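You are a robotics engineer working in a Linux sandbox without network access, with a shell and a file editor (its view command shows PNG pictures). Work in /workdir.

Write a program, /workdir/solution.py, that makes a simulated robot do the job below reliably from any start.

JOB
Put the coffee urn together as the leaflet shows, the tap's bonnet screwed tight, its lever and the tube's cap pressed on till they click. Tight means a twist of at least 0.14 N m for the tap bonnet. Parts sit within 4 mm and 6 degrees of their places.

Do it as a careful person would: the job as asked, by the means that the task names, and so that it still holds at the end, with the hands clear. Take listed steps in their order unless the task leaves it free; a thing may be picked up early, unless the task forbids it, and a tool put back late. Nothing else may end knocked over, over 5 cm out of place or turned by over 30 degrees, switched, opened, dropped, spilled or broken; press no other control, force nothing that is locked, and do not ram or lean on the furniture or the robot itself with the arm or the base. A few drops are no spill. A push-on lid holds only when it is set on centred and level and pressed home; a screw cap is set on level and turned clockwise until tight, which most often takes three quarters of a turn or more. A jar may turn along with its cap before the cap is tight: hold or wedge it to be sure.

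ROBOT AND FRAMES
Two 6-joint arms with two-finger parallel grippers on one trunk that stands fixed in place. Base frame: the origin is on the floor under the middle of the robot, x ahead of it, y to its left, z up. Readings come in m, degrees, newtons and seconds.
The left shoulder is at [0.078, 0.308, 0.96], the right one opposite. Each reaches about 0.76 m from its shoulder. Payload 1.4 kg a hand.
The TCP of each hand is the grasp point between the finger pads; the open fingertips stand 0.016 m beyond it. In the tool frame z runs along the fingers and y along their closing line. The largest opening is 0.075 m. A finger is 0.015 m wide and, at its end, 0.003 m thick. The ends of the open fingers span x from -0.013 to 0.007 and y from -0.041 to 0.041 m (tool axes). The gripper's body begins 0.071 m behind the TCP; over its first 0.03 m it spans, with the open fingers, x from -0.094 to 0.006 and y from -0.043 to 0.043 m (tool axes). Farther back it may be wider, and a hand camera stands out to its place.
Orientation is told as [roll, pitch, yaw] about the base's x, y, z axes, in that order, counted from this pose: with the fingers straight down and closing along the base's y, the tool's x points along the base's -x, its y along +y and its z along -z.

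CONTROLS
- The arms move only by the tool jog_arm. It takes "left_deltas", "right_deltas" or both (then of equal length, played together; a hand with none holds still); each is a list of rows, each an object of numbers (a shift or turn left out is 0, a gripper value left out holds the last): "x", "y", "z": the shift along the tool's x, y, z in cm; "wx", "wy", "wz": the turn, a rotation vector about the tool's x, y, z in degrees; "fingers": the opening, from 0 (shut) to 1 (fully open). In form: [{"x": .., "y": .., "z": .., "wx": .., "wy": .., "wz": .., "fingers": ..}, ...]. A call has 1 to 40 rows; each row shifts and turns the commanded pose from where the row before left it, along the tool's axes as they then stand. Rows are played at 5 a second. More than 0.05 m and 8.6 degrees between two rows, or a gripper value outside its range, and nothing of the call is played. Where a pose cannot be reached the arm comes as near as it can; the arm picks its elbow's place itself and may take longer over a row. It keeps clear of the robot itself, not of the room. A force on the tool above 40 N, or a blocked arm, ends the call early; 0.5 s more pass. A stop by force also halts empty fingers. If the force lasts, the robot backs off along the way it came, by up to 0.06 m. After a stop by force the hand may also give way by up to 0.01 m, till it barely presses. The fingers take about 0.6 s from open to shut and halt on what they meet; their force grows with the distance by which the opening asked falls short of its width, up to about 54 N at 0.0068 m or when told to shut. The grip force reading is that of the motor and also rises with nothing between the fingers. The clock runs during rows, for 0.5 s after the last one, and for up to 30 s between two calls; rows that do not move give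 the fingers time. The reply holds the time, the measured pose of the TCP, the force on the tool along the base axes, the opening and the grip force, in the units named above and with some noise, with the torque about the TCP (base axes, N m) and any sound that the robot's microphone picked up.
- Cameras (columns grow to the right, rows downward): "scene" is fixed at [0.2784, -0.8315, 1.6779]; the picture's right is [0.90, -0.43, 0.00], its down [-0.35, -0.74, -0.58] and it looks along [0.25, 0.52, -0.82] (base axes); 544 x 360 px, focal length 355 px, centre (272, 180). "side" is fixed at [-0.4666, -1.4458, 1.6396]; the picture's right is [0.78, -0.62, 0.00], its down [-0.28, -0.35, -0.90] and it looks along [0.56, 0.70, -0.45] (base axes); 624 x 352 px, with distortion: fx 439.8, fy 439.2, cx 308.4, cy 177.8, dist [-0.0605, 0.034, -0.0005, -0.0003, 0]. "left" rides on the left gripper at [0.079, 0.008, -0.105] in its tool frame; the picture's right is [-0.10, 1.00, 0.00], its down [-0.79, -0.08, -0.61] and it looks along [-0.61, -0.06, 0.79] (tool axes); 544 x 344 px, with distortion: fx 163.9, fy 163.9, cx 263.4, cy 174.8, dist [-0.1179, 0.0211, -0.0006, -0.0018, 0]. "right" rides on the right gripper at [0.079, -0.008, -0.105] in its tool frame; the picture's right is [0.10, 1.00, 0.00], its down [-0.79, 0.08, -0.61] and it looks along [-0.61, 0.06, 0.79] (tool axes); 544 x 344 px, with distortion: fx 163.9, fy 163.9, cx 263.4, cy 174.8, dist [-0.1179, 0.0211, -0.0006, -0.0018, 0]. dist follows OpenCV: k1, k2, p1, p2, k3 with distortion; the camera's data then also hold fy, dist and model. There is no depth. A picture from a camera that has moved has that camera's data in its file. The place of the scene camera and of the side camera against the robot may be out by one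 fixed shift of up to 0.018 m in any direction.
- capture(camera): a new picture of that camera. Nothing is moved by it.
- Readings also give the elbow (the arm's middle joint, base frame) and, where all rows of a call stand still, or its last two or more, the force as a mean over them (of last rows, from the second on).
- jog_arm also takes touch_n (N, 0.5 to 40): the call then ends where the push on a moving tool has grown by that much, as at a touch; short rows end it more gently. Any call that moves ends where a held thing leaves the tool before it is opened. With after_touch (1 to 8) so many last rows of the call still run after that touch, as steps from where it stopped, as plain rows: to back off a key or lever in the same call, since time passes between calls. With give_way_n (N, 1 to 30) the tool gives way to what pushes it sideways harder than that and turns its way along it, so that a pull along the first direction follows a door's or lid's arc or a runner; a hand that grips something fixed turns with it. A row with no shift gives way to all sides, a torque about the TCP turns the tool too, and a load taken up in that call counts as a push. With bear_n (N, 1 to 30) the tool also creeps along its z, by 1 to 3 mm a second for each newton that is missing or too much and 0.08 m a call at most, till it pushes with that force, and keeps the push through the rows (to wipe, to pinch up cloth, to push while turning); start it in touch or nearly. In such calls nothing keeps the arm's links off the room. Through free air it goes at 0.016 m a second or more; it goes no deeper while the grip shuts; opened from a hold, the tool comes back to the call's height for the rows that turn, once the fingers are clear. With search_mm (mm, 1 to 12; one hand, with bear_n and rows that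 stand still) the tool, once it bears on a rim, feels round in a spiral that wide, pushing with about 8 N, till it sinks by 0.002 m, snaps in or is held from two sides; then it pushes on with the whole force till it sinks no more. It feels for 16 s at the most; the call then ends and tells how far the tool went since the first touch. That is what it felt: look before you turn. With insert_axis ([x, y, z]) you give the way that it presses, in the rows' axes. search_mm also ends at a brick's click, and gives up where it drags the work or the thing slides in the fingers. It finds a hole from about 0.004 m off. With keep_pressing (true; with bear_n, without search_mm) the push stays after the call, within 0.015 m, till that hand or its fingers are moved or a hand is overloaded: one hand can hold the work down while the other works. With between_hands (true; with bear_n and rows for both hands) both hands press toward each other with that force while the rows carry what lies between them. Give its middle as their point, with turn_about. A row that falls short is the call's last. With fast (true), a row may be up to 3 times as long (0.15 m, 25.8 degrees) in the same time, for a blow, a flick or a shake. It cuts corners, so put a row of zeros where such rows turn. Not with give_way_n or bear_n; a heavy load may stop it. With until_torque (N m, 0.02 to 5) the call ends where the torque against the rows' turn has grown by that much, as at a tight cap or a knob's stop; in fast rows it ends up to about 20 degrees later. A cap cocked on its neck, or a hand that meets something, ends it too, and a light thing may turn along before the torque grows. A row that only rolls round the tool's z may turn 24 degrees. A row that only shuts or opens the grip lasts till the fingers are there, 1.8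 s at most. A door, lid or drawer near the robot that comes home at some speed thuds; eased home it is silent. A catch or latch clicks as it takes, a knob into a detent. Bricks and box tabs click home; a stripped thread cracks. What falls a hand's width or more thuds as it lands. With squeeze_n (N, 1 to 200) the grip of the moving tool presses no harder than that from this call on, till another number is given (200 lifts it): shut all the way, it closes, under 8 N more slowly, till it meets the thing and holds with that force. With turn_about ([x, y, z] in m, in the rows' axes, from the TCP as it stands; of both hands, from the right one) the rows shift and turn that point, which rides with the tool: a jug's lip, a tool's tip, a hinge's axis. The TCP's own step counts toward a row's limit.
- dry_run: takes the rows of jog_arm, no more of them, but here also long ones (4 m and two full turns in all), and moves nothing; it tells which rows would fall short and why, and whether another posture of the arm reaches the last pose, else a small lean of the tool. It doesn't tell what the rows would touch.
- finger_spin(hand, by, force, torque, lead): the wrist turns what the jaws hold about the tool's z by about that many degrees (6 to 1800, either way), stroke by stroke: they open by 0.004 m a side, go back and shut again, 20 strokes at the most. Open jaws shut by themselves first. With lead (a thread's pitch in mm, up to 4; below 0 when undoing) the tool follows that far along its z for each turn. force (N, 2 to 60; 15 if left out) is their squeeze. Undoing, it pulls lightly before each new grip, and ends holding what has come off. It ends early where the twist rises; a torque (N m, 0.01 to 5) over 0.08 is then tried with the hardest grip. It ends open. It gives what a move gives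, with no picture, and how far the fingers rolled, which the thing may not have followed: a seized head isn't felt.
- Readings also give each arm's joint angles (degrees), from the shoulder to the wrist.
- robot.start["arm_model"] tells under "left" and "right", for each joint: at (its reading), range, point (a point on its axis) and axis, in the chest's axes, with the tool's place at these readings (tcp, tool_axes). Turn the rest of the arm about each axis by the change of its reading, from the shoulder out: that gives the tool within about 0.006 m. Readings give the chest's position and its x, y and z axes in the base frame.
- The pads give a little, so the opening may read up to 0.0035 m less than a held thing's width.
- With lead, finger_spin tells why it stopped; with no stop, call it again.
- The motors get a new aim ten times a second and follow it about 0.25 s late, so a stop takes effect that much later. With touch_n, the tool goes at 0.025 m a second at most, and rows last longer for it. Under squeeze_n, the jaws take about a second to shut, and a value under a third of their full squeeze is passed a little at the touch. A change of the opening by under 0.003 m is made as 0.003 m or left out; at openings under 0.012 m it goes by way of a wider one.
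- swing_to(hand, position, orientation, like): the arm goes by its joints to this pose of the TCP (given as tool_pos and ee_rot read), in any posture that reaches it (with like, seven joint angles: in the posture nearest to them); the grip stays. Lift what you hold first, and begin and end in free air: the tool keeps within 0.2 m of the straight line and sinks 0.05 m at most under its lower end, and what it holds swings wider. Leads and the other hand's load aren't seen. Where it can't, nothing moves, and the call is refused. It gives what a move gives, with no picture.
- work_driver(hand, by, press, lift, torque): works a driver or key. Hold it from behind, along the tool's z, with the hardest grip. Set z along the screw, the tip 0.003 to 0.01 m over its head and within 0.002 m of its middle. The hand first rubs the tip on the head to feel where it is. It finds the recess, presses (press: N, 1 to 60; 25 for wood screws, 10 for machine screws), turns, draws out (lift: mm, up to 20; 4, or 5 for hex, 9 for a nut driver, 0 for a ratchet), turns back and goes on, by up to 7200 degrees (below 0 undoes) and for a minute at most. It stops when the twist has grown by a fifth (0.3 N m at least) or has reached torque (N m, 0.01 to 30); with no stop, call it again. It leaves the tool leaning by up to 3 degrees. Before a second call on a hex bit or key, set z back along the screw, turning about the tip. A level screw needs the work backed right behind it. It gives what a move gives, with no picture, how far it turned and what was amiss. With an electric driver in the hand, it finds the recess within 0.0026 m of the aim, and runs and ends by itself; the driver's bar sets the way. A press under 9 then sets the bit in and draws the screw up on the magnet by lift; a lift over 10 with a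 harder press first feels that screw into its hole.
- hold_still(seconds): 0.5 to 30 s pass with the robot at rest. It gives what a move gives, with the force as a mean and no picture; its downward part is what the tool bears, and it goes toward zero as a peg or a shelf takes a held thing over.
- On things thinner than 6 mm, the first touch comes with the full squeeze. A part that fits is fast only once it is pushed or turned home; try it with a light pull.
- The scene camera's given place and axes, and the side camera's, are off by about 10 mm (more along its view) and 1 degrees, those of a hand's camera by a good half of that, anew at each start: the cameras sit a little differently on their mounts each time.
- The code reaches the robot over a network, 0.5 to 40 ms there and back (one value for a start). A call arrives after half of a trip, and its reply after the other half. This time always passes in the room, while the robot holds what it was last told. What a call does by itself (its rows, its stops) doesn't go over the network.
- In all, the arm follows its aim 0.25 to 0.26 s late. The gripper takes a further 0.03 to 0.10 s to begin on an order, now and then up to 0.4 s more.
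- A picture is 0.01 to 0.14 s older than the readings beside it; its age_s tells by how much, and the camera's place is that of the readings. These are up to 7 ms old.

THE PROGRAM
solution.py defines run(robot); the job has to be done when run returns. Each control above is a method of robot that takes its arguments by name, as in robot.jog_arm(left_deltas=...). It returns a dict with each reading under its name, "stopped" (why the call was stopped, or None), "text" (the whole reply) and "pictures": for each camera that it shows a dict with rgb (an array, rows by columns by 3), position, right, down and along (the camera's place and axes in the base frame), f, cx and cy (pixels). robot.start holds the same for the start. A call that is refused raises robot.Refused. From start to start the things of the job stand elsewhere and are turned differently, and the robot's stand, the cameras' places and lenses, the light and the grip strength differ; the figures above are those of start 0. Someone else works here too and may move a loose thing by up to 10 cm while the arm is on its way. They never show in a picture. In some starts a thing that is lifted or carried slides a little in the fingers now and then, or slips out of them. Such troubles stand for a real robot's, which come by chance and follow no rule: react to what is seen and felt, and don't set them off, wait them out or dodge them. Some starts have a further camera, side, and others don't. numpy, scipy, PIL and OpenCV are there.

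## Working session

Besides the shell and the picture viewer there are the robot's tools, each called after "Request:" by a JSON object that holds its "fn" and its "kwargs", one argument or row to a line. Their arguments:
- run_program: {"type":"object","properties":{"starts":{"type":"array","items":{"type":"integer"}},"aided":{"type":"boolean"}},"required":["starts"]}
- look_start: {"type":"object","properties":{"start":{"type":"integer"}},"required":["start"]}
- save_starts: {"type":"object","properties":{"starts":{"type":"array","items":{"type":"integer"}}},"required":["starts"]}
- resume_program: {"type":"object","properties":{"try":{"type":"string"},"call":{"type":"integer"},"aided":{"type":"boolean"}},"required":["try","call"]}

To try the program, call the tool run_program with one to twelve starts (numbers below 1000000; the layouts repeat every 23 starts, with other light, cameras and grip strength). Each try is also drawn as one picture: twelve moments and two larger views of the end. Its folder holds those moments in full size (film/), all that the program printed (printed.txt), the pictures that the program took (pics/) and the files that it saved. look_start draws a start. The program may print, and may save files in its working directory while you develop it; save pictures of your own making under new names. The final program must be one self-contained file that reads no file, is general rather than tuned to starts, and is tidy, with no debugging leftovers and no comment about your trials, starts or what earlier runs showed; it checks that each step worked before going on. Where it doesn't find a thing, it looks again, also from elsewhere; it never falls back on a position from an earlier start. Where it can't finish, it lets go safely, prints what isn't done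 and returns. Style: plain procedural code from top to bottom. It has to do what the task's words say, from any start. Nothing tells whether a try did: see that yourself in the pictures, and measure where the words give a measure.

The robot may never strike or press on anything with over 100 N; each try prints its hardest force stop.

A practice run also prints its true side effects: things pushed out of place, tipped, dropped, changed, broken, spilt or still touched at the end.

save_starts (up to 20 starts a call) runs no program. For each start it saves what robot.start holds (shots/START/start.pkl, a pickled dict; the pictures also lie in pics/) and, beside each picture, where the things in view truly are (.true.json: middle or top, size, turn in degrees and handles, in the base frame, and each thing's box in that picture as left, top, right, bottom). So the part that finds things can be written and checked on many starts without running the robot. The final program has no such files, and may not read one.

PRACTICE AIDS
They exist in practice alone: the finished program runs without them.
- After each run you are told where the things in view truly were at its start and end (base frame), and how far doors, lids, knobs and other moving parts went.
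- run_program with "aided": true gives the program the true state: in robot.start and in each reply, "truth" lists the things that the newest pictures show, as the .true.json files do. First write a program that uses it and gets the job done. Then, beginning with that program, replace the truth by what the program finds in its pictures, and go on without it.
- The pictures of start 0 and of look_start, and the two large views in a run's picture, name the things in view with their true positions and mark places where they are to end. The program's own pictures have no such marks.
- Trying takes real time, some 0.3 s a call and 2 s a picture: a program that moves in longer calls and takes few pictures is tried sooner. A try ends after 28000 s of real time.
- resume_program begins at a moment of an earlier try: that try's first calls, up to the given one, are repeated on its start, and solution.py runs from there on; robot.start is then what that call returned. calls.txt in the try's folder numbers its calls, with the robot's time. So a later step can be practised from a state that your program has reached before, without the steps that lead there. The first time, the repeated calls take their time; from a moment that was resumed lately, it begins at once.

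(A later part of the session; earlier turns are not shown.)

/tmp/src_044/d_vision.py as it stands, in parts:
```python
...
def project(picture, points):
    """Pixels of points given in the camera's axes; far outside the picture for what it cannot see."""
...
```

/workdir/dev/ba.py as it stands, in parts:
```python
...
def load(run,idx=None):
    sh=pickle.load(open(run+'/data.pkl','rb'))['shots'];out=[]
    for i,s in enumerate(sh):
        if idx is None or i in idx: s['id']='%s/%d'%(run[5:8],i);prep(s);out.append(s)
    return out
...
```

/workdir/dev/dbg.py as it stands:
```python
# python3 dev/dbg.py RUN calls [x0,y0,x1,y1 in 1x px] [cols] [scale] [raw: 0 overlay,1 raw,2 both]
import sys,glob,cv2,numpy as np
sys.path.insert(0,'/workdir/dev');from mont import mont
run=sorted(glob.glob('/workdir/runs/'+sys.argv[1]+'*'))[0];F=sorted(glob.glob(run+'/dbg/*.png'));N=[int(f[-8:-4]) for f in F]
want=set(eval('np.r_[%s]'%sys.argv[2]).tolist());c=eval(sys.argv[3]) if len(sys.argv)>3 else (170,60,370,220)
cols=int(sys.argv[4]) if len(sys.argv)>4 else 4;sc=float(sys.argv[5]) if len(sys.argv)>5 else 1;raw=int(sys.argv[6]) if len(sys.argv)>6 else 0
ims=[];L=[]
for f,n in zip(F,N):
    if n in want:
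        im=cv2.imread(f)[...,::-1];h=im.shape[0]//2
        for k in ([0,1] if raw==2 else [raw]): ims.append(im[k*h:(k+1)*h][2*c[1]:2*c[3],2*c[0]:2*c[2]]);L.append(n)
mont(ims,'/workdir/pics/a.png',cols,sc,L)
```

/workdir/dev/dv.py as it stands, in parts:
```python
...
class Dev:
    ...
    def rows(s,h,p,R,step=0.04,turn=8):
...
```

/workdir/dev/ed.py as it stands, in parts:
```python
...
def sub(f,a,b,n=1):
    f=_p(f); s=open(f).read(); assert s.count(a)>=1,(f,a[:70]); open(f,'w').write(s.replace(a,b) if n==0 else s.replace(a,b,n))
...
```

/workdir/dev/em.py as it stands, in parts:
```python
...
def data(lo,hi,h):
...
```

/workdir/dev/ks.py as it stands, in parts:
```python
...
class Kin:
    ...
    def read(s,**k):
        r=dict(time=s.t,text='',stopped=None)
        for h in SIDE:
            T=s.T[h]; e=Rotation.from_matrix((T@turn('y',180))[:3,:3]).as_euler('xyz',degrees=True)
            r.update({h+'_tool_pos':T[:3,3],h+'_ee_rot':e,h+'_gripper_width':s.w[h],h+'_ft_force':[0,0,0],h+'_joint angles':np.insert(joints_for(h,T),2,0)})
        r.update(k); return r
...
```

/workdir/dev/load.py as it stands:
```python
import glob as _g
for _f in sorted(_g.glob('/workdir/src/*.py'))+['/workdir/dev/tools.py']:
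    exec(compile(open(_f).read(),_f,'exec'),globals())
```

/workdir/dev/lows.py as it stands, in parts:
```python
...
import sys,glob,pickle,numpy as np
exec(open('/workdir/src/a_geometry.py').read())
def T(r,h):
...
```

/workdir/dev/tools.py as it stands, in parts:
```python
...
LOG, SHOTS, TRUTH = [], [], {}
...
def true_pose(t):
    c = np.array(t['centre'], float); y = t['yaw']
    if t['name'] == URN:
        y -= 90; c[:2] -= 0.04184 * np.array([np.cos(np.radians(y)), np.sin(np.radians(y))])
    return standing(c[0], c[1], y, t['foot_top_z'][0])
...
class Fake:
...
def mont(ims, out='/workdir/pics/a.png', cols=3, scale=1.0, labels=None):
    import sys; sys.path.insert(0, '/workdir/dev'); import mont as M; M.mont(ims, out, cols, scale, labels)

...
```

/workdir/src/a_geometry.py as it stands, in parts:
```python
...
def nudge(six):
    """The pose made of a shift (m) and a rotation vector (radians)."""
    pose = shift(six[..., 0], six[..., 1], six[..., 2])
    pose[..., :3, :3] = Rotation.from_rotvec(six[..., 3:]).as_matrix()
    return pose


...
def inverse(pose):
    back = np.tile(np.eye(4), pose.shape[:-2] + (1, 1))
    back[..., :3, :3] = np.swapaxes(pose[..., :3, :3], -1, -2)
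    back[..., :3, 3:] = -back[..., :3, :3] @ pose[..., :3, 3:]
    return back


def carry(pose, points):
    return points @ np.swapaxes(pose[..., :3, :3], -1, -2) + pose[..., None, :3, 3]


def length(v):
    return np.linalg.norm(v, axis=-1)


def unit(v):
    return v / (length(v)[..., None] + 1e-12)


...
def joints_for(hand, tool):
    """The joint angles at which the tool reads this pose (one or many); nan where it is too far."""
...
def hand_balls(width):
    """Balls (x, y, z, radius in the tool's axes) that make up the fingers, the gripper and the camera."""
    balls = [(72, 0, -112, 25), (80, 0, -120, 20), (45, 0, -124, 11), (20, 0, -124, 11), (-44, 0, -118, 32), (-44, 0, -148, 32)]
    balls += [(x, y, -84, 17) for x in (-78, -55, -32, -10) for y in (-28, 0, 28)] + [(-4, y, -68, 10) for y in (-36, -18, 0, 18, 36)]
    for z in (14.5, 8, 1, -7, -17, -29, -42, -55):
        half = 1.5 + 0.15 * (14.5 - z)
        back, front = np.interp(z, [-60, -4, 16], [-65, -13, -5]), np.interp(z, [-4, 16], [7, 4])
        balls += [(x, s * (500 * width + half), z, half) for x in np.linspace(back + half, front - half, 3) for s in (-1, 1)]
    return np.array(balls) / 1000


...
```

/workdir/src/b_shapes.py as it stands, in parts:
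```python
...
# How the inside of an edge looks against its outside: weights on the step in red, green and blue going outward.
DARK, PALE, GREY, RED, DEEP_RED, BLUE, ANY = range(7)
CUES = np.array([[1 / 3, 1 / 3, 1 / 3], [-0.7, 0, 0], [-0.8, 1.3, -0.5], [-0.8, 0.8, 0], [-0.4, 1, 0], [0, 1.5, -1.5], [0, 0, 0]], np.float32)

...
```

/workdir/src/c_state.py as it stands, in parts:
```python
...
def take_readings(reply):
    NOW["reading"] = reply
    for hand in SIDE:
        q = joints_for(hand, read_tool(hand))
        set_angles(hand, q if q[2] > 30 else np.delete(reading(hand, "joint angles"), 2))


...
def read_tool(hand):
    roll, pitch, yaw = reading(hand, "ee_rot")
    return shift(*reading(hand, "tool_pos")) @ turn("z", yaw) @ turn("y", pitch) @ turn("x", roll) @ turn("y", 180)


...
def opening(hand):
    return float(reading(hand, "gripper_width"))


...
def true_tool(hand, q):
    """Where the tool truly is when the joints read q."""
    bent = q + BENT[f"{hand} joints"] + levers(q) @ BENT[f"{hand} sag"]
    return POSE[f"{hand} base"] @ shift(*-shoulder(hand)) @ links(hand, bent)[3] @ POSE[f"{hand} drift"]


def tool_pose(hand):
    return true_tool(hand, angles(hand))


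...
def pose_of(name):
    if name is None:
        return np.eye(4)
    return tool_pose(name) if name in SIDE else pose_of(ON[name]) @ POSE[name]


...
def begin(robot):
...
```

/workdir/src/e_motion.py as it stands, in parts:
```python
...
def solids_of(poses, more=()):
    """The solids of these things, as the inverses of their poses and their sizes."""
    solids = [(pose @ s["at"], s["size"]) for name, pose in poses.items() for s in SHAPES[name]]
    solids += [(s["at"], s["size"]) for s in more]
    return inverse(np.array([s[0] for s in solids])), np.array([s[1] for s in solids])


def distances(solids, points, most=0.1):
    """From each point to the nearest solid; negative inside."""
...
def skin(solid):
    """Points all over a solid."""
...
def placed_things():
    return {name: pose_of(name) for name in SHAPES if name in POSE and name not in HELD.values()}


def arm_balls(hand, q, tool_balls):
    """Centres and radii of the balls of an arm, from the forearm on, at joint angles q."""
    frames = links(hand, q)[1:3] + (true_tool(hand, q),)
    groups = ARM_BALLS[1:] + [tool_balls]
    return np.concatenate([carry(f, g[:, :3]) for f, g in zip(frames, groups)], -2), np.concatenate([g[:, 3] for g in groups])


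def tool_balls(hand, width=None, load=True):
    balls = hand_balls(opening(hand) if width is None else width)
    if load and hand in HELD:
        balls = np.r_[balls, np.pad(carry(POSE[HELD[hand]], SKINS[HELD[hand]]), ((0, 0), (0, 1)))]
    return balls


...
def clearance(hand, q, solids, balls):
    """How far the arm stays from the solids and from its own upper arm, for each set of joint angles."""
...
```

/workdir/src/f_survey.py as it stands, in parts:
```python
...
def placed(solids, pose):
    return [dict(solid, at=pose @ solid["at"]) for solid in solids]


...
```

View /workdir/pics/a.png

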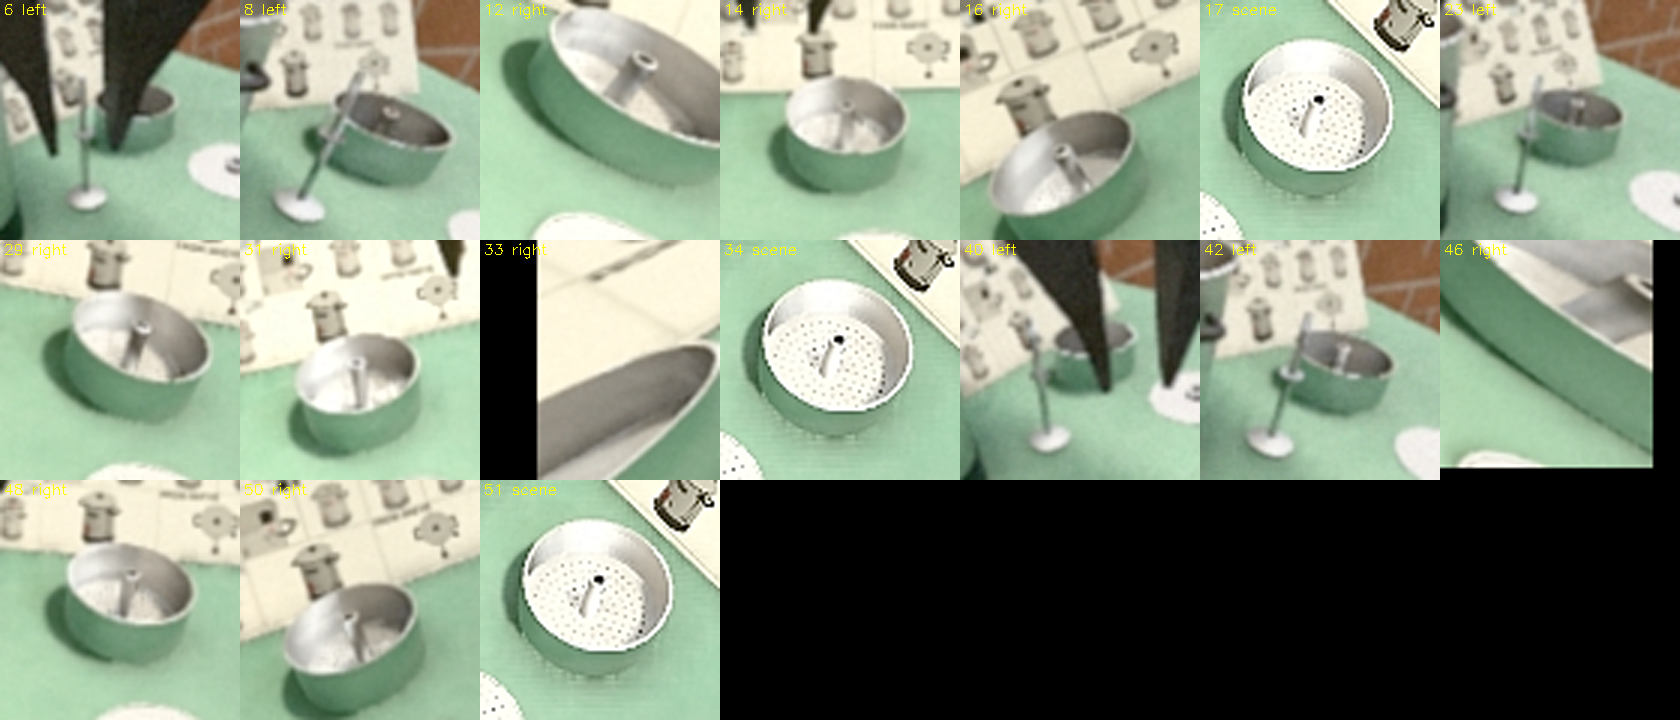

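```bash
cd /workdir && cat > /tmp/t.py <<'EOF'
import os; os.environ['KIN']='1'
exec(open('/workdir/dev/load.py').read())
d=pickle.load(open('/workdir/runs/046_start1/data.pkl','rb')); begin(Fake(d['start']))
s=[s for s in d['shots'] if s['n']==347][0]
POSE.update(s['pose']);ON.update(s['on']);BENT.update(s['bent']);take_readings(s['read']);TRUTH.update(s['truth'])
print(d['log'][347][3]['text'][:1500])
T=read_tool('left'); rows=d['log'][347][2]['left_deltas']
for r in rows:
    T=T@nudge(np.r_[[r.get(k,0)/100 for k in 'xyz'],np.radians([r.get('w'+k,0) for k in 'xyz'])]); q=joints_for('left',T)
    print(np.round(q),T[:3,3],{n:round(1000*clearance('left',q,solids_of({n:pose_of(n)}),tool_balls('left'))[0]) for n in placed_things() if clearance('left',q,solids_of({n:pose_of(n)}),tool_balls('left'))[0]<0.06}, clearance('left',q,solids_of({},SURROUNDINGS[:1]),tool_balls('left')), clearance('left',q,solids_of({},SURROUNDINGS[1:]),tool_balls('left')))
for n in placed_things(): print(n,pose_of(n)[:3,3],true_pose(TRUTH[n])[:3,3] if n in TRUTH else '')
EOF
python3 /tmp/t.py | cut -c1-400; python3 dev/dbg.py 046_start1 "347:348" "(0,0,544,344)" 2 0.8 2
```

```text
time: 525.4
left_tool_pos: [0.3965, -0.0063, 0.8541]
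left_ee_rot: [2.5, -46.5, -44.3]
left_ft_force: [-5.6, 2.2, 3.0]
left_torque: [-0.02, -0.62, 0.14]
left_gripper_width: 0.0585
left_gripper_force: 0.1
left_joint angles: [42.9, 20.6, 0.0, 121.4, -8.5, 91.5, -0.9]
left_elbow: [0.143, 0.2229, 1.2072]
right_tool_pos: [0.2656, -0.5056, 1.1094]
right_ee_rot: [-0.2, -24.0, -44.6]
right_ft_force: [-1.4, 1.1, -0.4]
right_torque: [0.02, 0.01, -0.05]
right_gripper_width: 0.0137
right_gripper_force: 0.1
right_joint angles: [-44.9, -1.5, 0.0, 76.1, 81.4, 90.1, -0.2]
right_elbow: [0.0691, -0.309, 1.2239]
left joints allow a turn about the tool's z of: [120.0, -120.0]
chest position: [0.0, 0.0001, 0.9599]
chest axes: [[1.0, 0.0, 0.0002], [0.0, 1.0, 0.0], [-0.0002, 0.0, 1.0]]
stops so far: 1, the hardest at 40 N
stopped in row 4 (left hand): the force on the tool passed its limit at 40 N (the readings are from after the stop); the commanded pose is now the measured one
[ 43.  17. 122.  -4.  91.  -1.] [0.3877 0.0019 0.8678] {'coffee urn': 29} [0.06] [0.06]
[ 43.  21. 121.  -8.  91.  -1.] [ 0.3941 -0.004   0.8502] {'coffee urn': 20} [0.06] [0.06]
[ 43.  25. 121. -11.  91.  -1.] [ 0.3997 -0.0091  0.8321] {'coffee urn': 16} [0.06] [0.06]
[ 43.  29. 120. -14.  91.  -1.] [ 0.4044 -0.0133  0.8135] {'coffee urn': 21, 'tap bonnet': 41} [0.0563] [0.06]
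[ 43.  32. 119. -17.  91.  -1.] [ 0.4076 -0.0162  0.7981] {'coffee urn': 31, 'tap bonnet': 26} [0.0408] [0.06]
[ 43.  32. 119. -17.  91.  -1.] [ 0.4076 -0.0162  0.7981] {'coffee urn': 31, 'tap bonnet': 26} [0.0408] [0.06]
coffee urn [0.5713 0.0032 0.7395] [0.573  0.0032 0.74  ]
tap parts board [0.4365 0.2798 0.7405] [0.439 0.279 0.74 ]
tap plunger [0.5708 0.1681 0.8176] [0.572 0.167 0.818]
tap spring [0.5708 0.1681 0.8367] [0.572 0.167 0.836]
tap lever [0.4462 0.2533 0.7628] [0.448 0.253 0.762]
sight tube [0.465  0.2003 0.7445] [0.467 0.199 0.744]
tap bonnet [ 0.4257 -0.0266  0.7403] [ 0.427 -0.027  0.74 ]
tube cap [ 0.3671 -0.2426  0.7402] [ 0.368 -0.243  0.74 ]
pump stem [ 0.6011 -0.1742  0.7398] [ 0.603 -0.175  0.74 ]
spreader plate [ 0.4938 -0.3844  0.7401] [ 0.494 -0.385  0.74 ]
urn lid [0.6506 0.3887 0.7398] [0.653 0.388 0.74 ]
leaflet [ 0.8111 -0.3783  0.7401] 
```

View /workdir/pics/a.png

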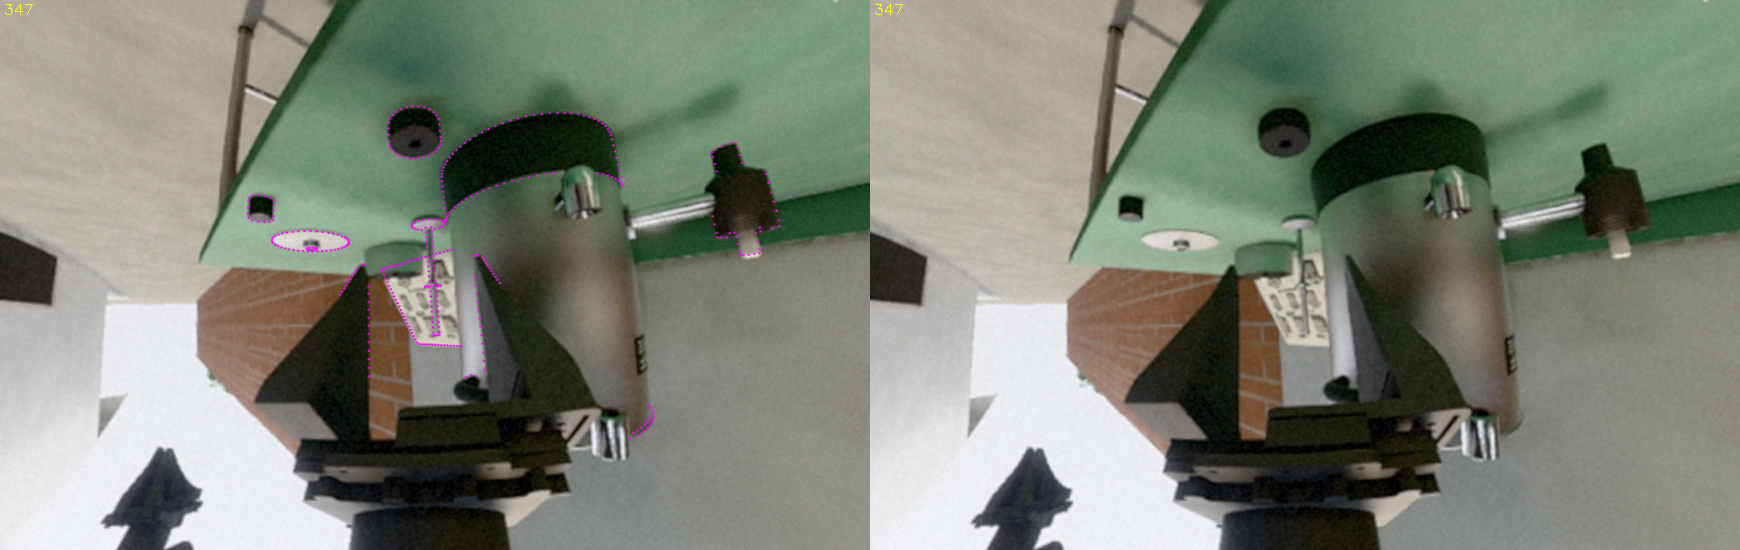

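```bash
cd /workdir && cat >> /tmp/t.py <<'EOF'
print('----')
T=read_tool('left')
for r in rows[:5]:
    T=T@nudge(np.r_[[r.get(k,0)/100 for k in 'xyz'],np.radians([r.get('w'+k,0) for k in 'xyz'])]); q=joints_for('left',T)
    c,rad=arm_balls('left',q,tool_balls('left')); TT=true_tool('left',q); out=[]
    for i,so in enumerate(SHAPES[URN]):
        g=distances(solids_of({},placed([so],pose_of(URN))),c)-rad; k=g.argmin(); P=carry(pose_of(URN),skin(so)); j=length(P-c[k]).argmin()
        out.append((round(1000*g[k]),i,np.round(1000*carry(inverse(TT),c[k:k+1])[0]).tolist(),np.round(1000*carry(inverse(TT),P[j:j+1])[0]).tolist()))
    print(sorted(out)[:4])
EOF
python3 /tmp/t.py | sed -n '/----/,$p' | cut -c1-400; ls runs/046_start1/film runs/046_start1/pics | head -20
```

```text
----
[(29, 12, [-48.0, 41.0, -55.0], [-84.0, 54.0, -40.0]), (36, 16, [-48.0, 41.0, -55.0], [-84.0, 68.0, -37.0]), (51, 7, [-48.0, 41.0, -55.0], [-81.0, 96.0, -55.0]), (53, 10, [-48.0, 41.0, -55.0], [-96.0, 104.0, -47.0])]
[(20, 12, [-78.0, 28.0, -84.0], [-95.0, 54.0, -63.0]), (31, 16, [-78.0, 28.0, -84.0], [-101.0, 63.0, -61.0]), (50, 15, [-78.0, 28.0, -84.0], [-121.0, 23.0, -33.0]), (52, 7, [-78.0, 28.0, -84.0], [-87.0, 96.0, -74.0])]
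[(16, 12, [-78.0, 28.0, -84.0], [-98.0, 54.0, -77.0]), (26, 16, [-78.0, 28.0, -84.0], [-101.0, 63.0, -71.0]), (43, 15, [-78.0, 28.0, -84.0], [-128.0, 23.0, -51.0]), (53, 1, [-48.0, 41.0, -55.0], [-93.0, 71.0, -18.0])]
[(21, 12, [-78.0, 28.0, -84.0], [-114.0, 41.0, -87.0]), (30, 16, [-78.0, 28.0, -84.0], [-109.0, 63.0, -89.0]), (43, 15, [-78.0, 28.0, -84.0], [-135.0, 20.0, -63.0]), (45, 2, [-4.0, 31.0, 15.0], [-22.0, 61.0, 46.0])]
[(31, 12, [-78.0, 28.0, -84.0], [-122.0, 41.0, -101.0]), (39, 16, [-78.0, 28.0, -84.0], [-117.0, 63.0, -103.0]), (41, 2, [-4.0, 31.0, 15.0], [-30.0, 60.0, 32.0]), (44, 1, [-48.0, 41.0, -55.0], [-78.0, 71.0, -17.0])]
runs/046_start1/film:
00_0s.png
01_76s.png
02_112s.png
03_177s.png
04_240s.png
05_324s.png
06_403s.png
07_555s.png
08_651s.png
09_802s.png
10_942s.png
11_1104s.png

runs/046_start1/pics:
000_left.json
000_left.png
000_right.json
000_right.png
000_scene.json
```

```bash
cd /workdir && cat > dev/hv.py <<'EOF'
import os,sys; os.environ['KIN']='1'
exec(open('/workdir/dev/load.py').read())
C=[]
for run in sorted(glob.glob('/workdir/runs/046*')):
    d=pickle.load(open(run+'/data.pkl','rb')); begin(Fake(d['start']))
    for s in d['shots']:
        if s['cam'] not in SIDE or s['n']<150: continue
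        POSE.update(s['pose']);ON.update(s['on']);BENT.update(s['bent']);take_readings(s['read'])
        o=OTHER[s['cam']]; rel_=inverse(pose_of(s['cam']+' camera'))@tool_pose(o); c=carry(rel_,np.array([[-0.044,0,-0.07]]))[0]; u=project(s,c)
        if c[2]>0 and 50<u[0]<494 and 40<u[1]<300 and length(c)<0.45 and not(170<u[0]<370 and u[1]>170): C.append((length(c),s,rel_,opening(o),u,run[-10:]))
C.sort(key=lambda c:c[0]); ims=[];L=[];seen=[]
for dist,s,rel_,w,u,run in C:
    e=unit(inverse(rel_)[:3,3]-[-0.044,0,-0.07])
    if any(e@f>0.97 and abs(w-w2)<0.01 for f,w2 in seen): continue
    seen.append((e,w)); k=6;h=45
    im=cv2.resize(np.pad(((s['rgb']/255.)**.5*255).astype(np.uint8),((h,h),(h,h),(0,0)))[int(u[1]):int(u[1])+2*h,int(u[0]):int(u[0])+2*h],None,fx=k,fy=k,interpolation=cv2.INTER_CUBIC)
    m=np.zeros(im.shape[:2],np.uint8)
    for b in hand_balls(w):
        P=b[:3]+b[3]*unit(RANDOM.normal(size=(200,3))); cv2.fillConvexPoly(m,cv2.convexHull(((project(s,carry(rel_,P))-u.astype(int)+h+.5)*k).astype(np.int32)),255)
    cv2.drawContours(im,cv2.findContours(m,cv2.RETR_EXTERNAL,cv2.CHAIN_APPROX_NONE)[0],-1,(255,0,255),1)
    ims.append(im);L.append('%s w%.0f d%.2f'%(np.round(e,1),w*1000,dist))
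    if len(ims)==6: break
mont(ims,cols=3,labels=L)
EOF
python3 dev/hv.py
```

```text
(no output)
```

View /workdir/pics/a.png

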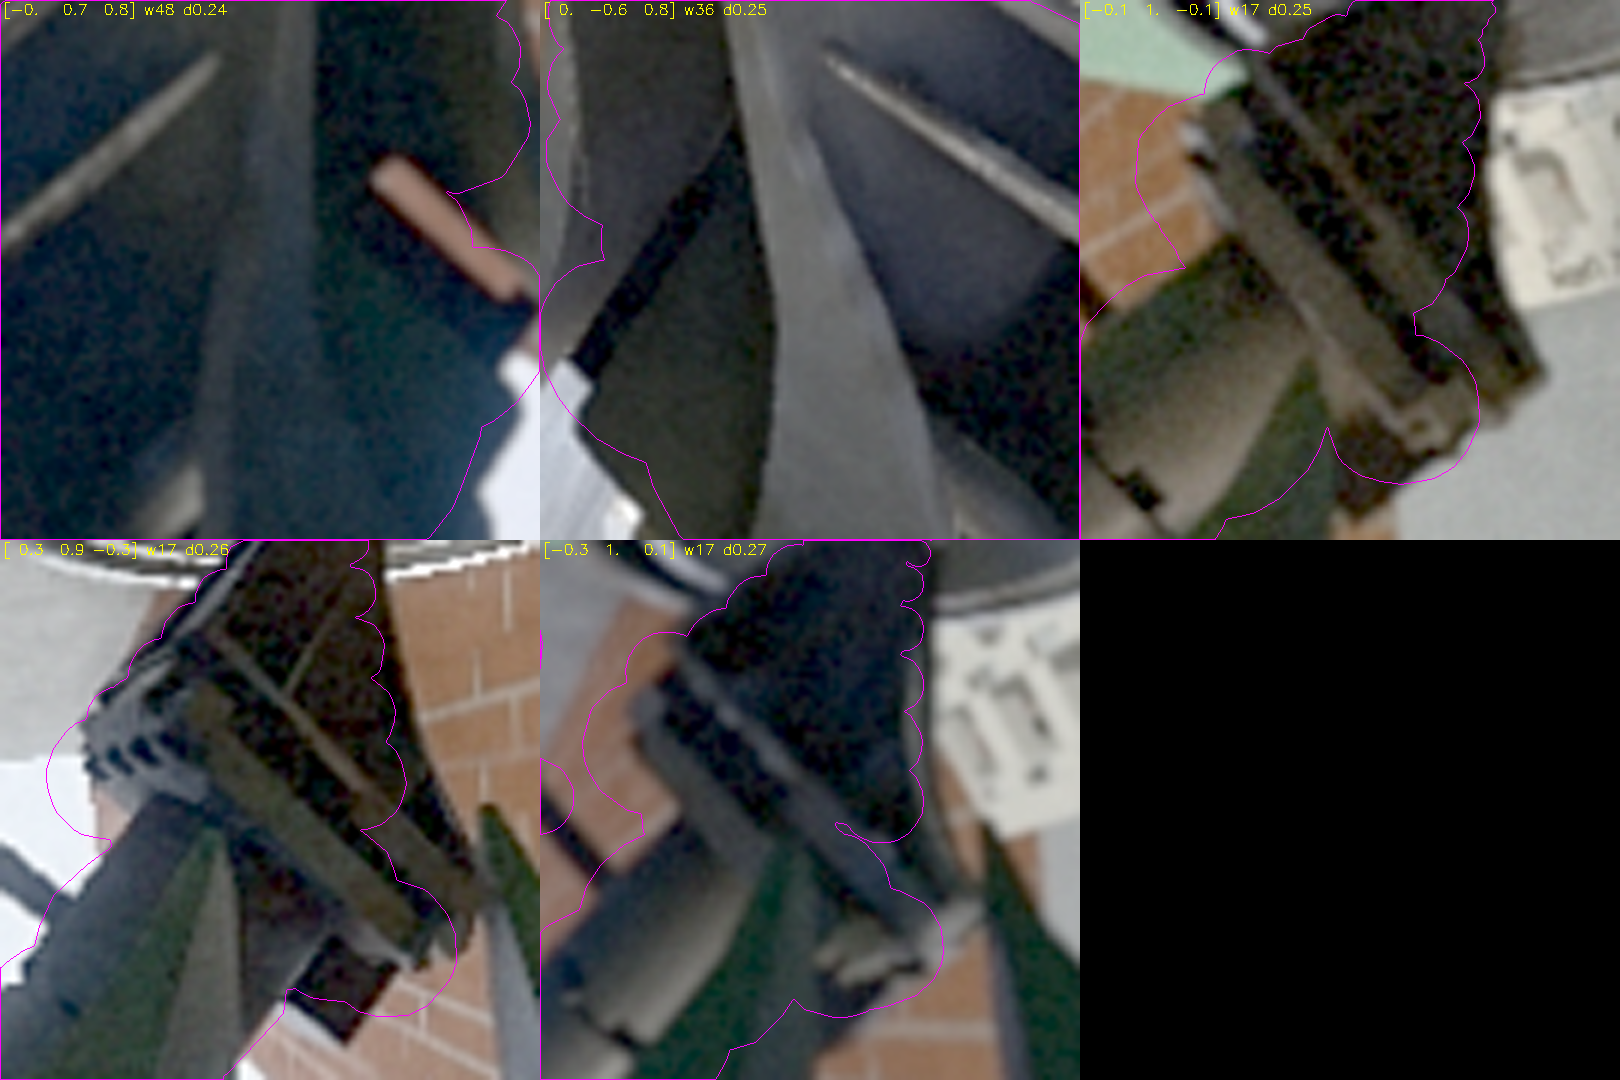

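```bash
cd /workdir && python3 - <<'EOF'
s=open('dev/hv.py').read()
s=s.replace("k=6;h=45","k=5;h=80").replace("if any(e@f>0.97","if abs(e[1])<0.9 or any(e@f>0.99").replace("len(ims)==6","len(ims)==4").replace("cols=3","cols=2")
s=s.replace("    ims.append(im)","""    y=np.sign(e[1])*(w/2+0.008)
    def px(x,z): return tuple(((project(s,carry(rel_,np.array([[x/1000,y,z/1000]])))[0]-u.astype(int)+h+.5)*k).astype(int))
    for x in range(-100,21,20):
        for z in range(-120,21,20): cv2.circle(im,px(x,z),2,(255,255,0),-1)
        cv2.putText(im,'x%d'%x,px(x,20),0,.45,(0,255,255))
    for z in range(-120,21,20): cv2.putText(im,'z%d'%z,px(-115,z),0,.45,(255,0,0))
    ims.append(im)""")
open('/tmp/hv2.py','w').write(s)
EOF
python3 /tmp/hv2.py
```

```text
(no output)
```

View /workdir/pics/a.png

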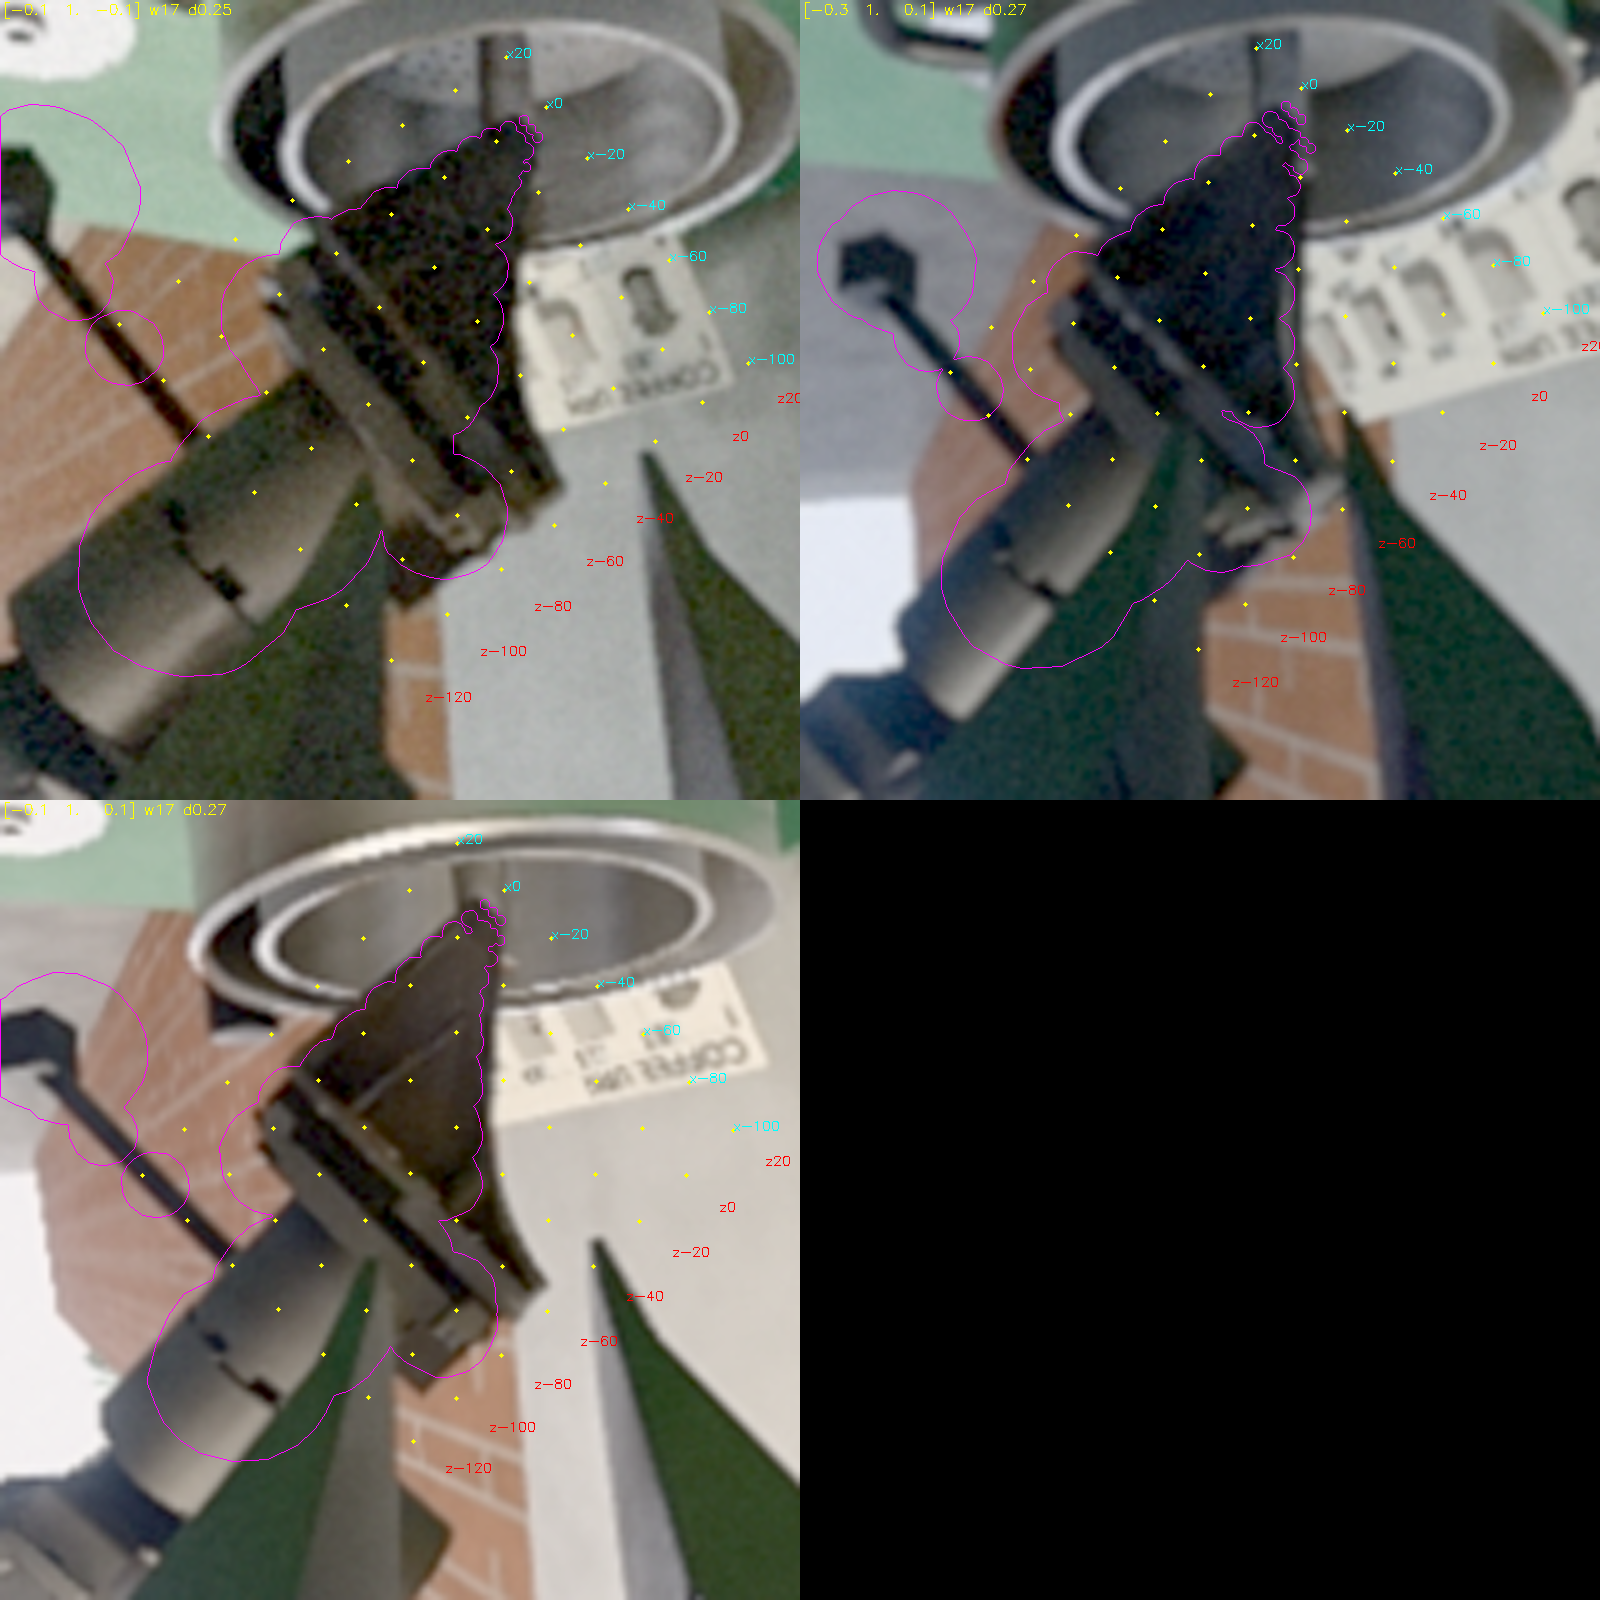

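```bash
cd /workdir && cp -r src /tmp/src_046 && cat > /tmp/e.py <<'EOF'
exec(open('/workdir/dev/ed.py').read())
sub('a_geometry','''(-44, 0, -118, 32), (-44, 0, -148, 32)]
''','''(-44, 0, -118, 32), (-44, 0, -148, 32)]
    balls += [(-76, 0, -104, 13)] + [(-89, s * (500 * width + y), -62, 7) for y in (5, 18) for s in (-1, 1)]
''')
sub('a_geometry','np.interp(z, [-60, -4, 16], [-65, -13, -5])','np.interp(z, [-60, -42, -4, 16], [-88, -56, -13, -5])')
sub('a_geometry','DARK, PALE, GREY, RED, DEEP_RED, BLUE, ANY = range(7)','DARK, PALE, GREY, GREEN, RED, DEEP_RED, BLUE, ANY = range(8)')
sub('a_geometry','[[1 / 3, 1 / 3, 1 / 3], [-0.7, 0, 0], [-0.8, 1.3, -0.5], [-0.8, 0.8, 0], [-0.4, 1, 0], [0, 1.5, -1.5], [0, 0, 0]], np.float32)','[[1 / 3, 1 / 3, 1 / 3], [-0.7, 0, 0], [-0.8, 1.3, -0.5], [0.8, -1.3, 0.5],\n                 [-0.8, 0.8, 0], [-0.4, 1, 0], [0, 1.5, -1.5], [0, 0, 0]], np.float32)') if False else None
EOF
python3 /tmp/e.py; cat dev/ed.py; head -5 src/b_shapes.py | cut -c1-100
```

```text
def _p(f): return '/workdir/'+(f if '/' in f else 'src/'+f+'.py')
def sub(f,a,b,n=1):
    f=_p(f); s=open(f).read(); assert s.count(a)>=1,(f,a[:70]); open(f,'w').write(s.replace(a,b) if n==0 else s.replace(a,b,n))
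def cut(f,start,end,new):
    f=_p(f); s=open(f).read(); i=s.index(start); j=s.index(end,i) if end else len(s); open(f,'w').write(s[:i]+new+s[j:])


# ---------------------------------------------------------------- the things

# How the inside of an edge looks against its outside: weights on the step in red, green and blue goTraceback (most recent call last):
  File "/tmp/e.py", line 7, in <module>
    sub('a_geometry','DARK, PALE, GREY, RED, DEEP_RED, BLUE, ANY = range(7)','DARK, PALE, GREY, GREEN, RED, DEEP_RED, BLUE, ANY = range(8)')
    ~~~^^^^^^^^^^^^^^^^^^^^^^^^^^^^^^^^^^^^^^^^^^^^^^^^^^^^^^^^^^^^^^^^^^^^^^^^^^^^^^^^^^^^^^^^^^^^^^^^^^^^^^^^^^^^^^^^^^^^^^^^^^^^^^^^^^^^^
  File "<string>", line 3, in sub
AssertionError: ('/workdir/src/a_geometry.py', 'DARK, PALE, GREY, RED, DEEP_RED, BLUE, ANY = range(7)')
```

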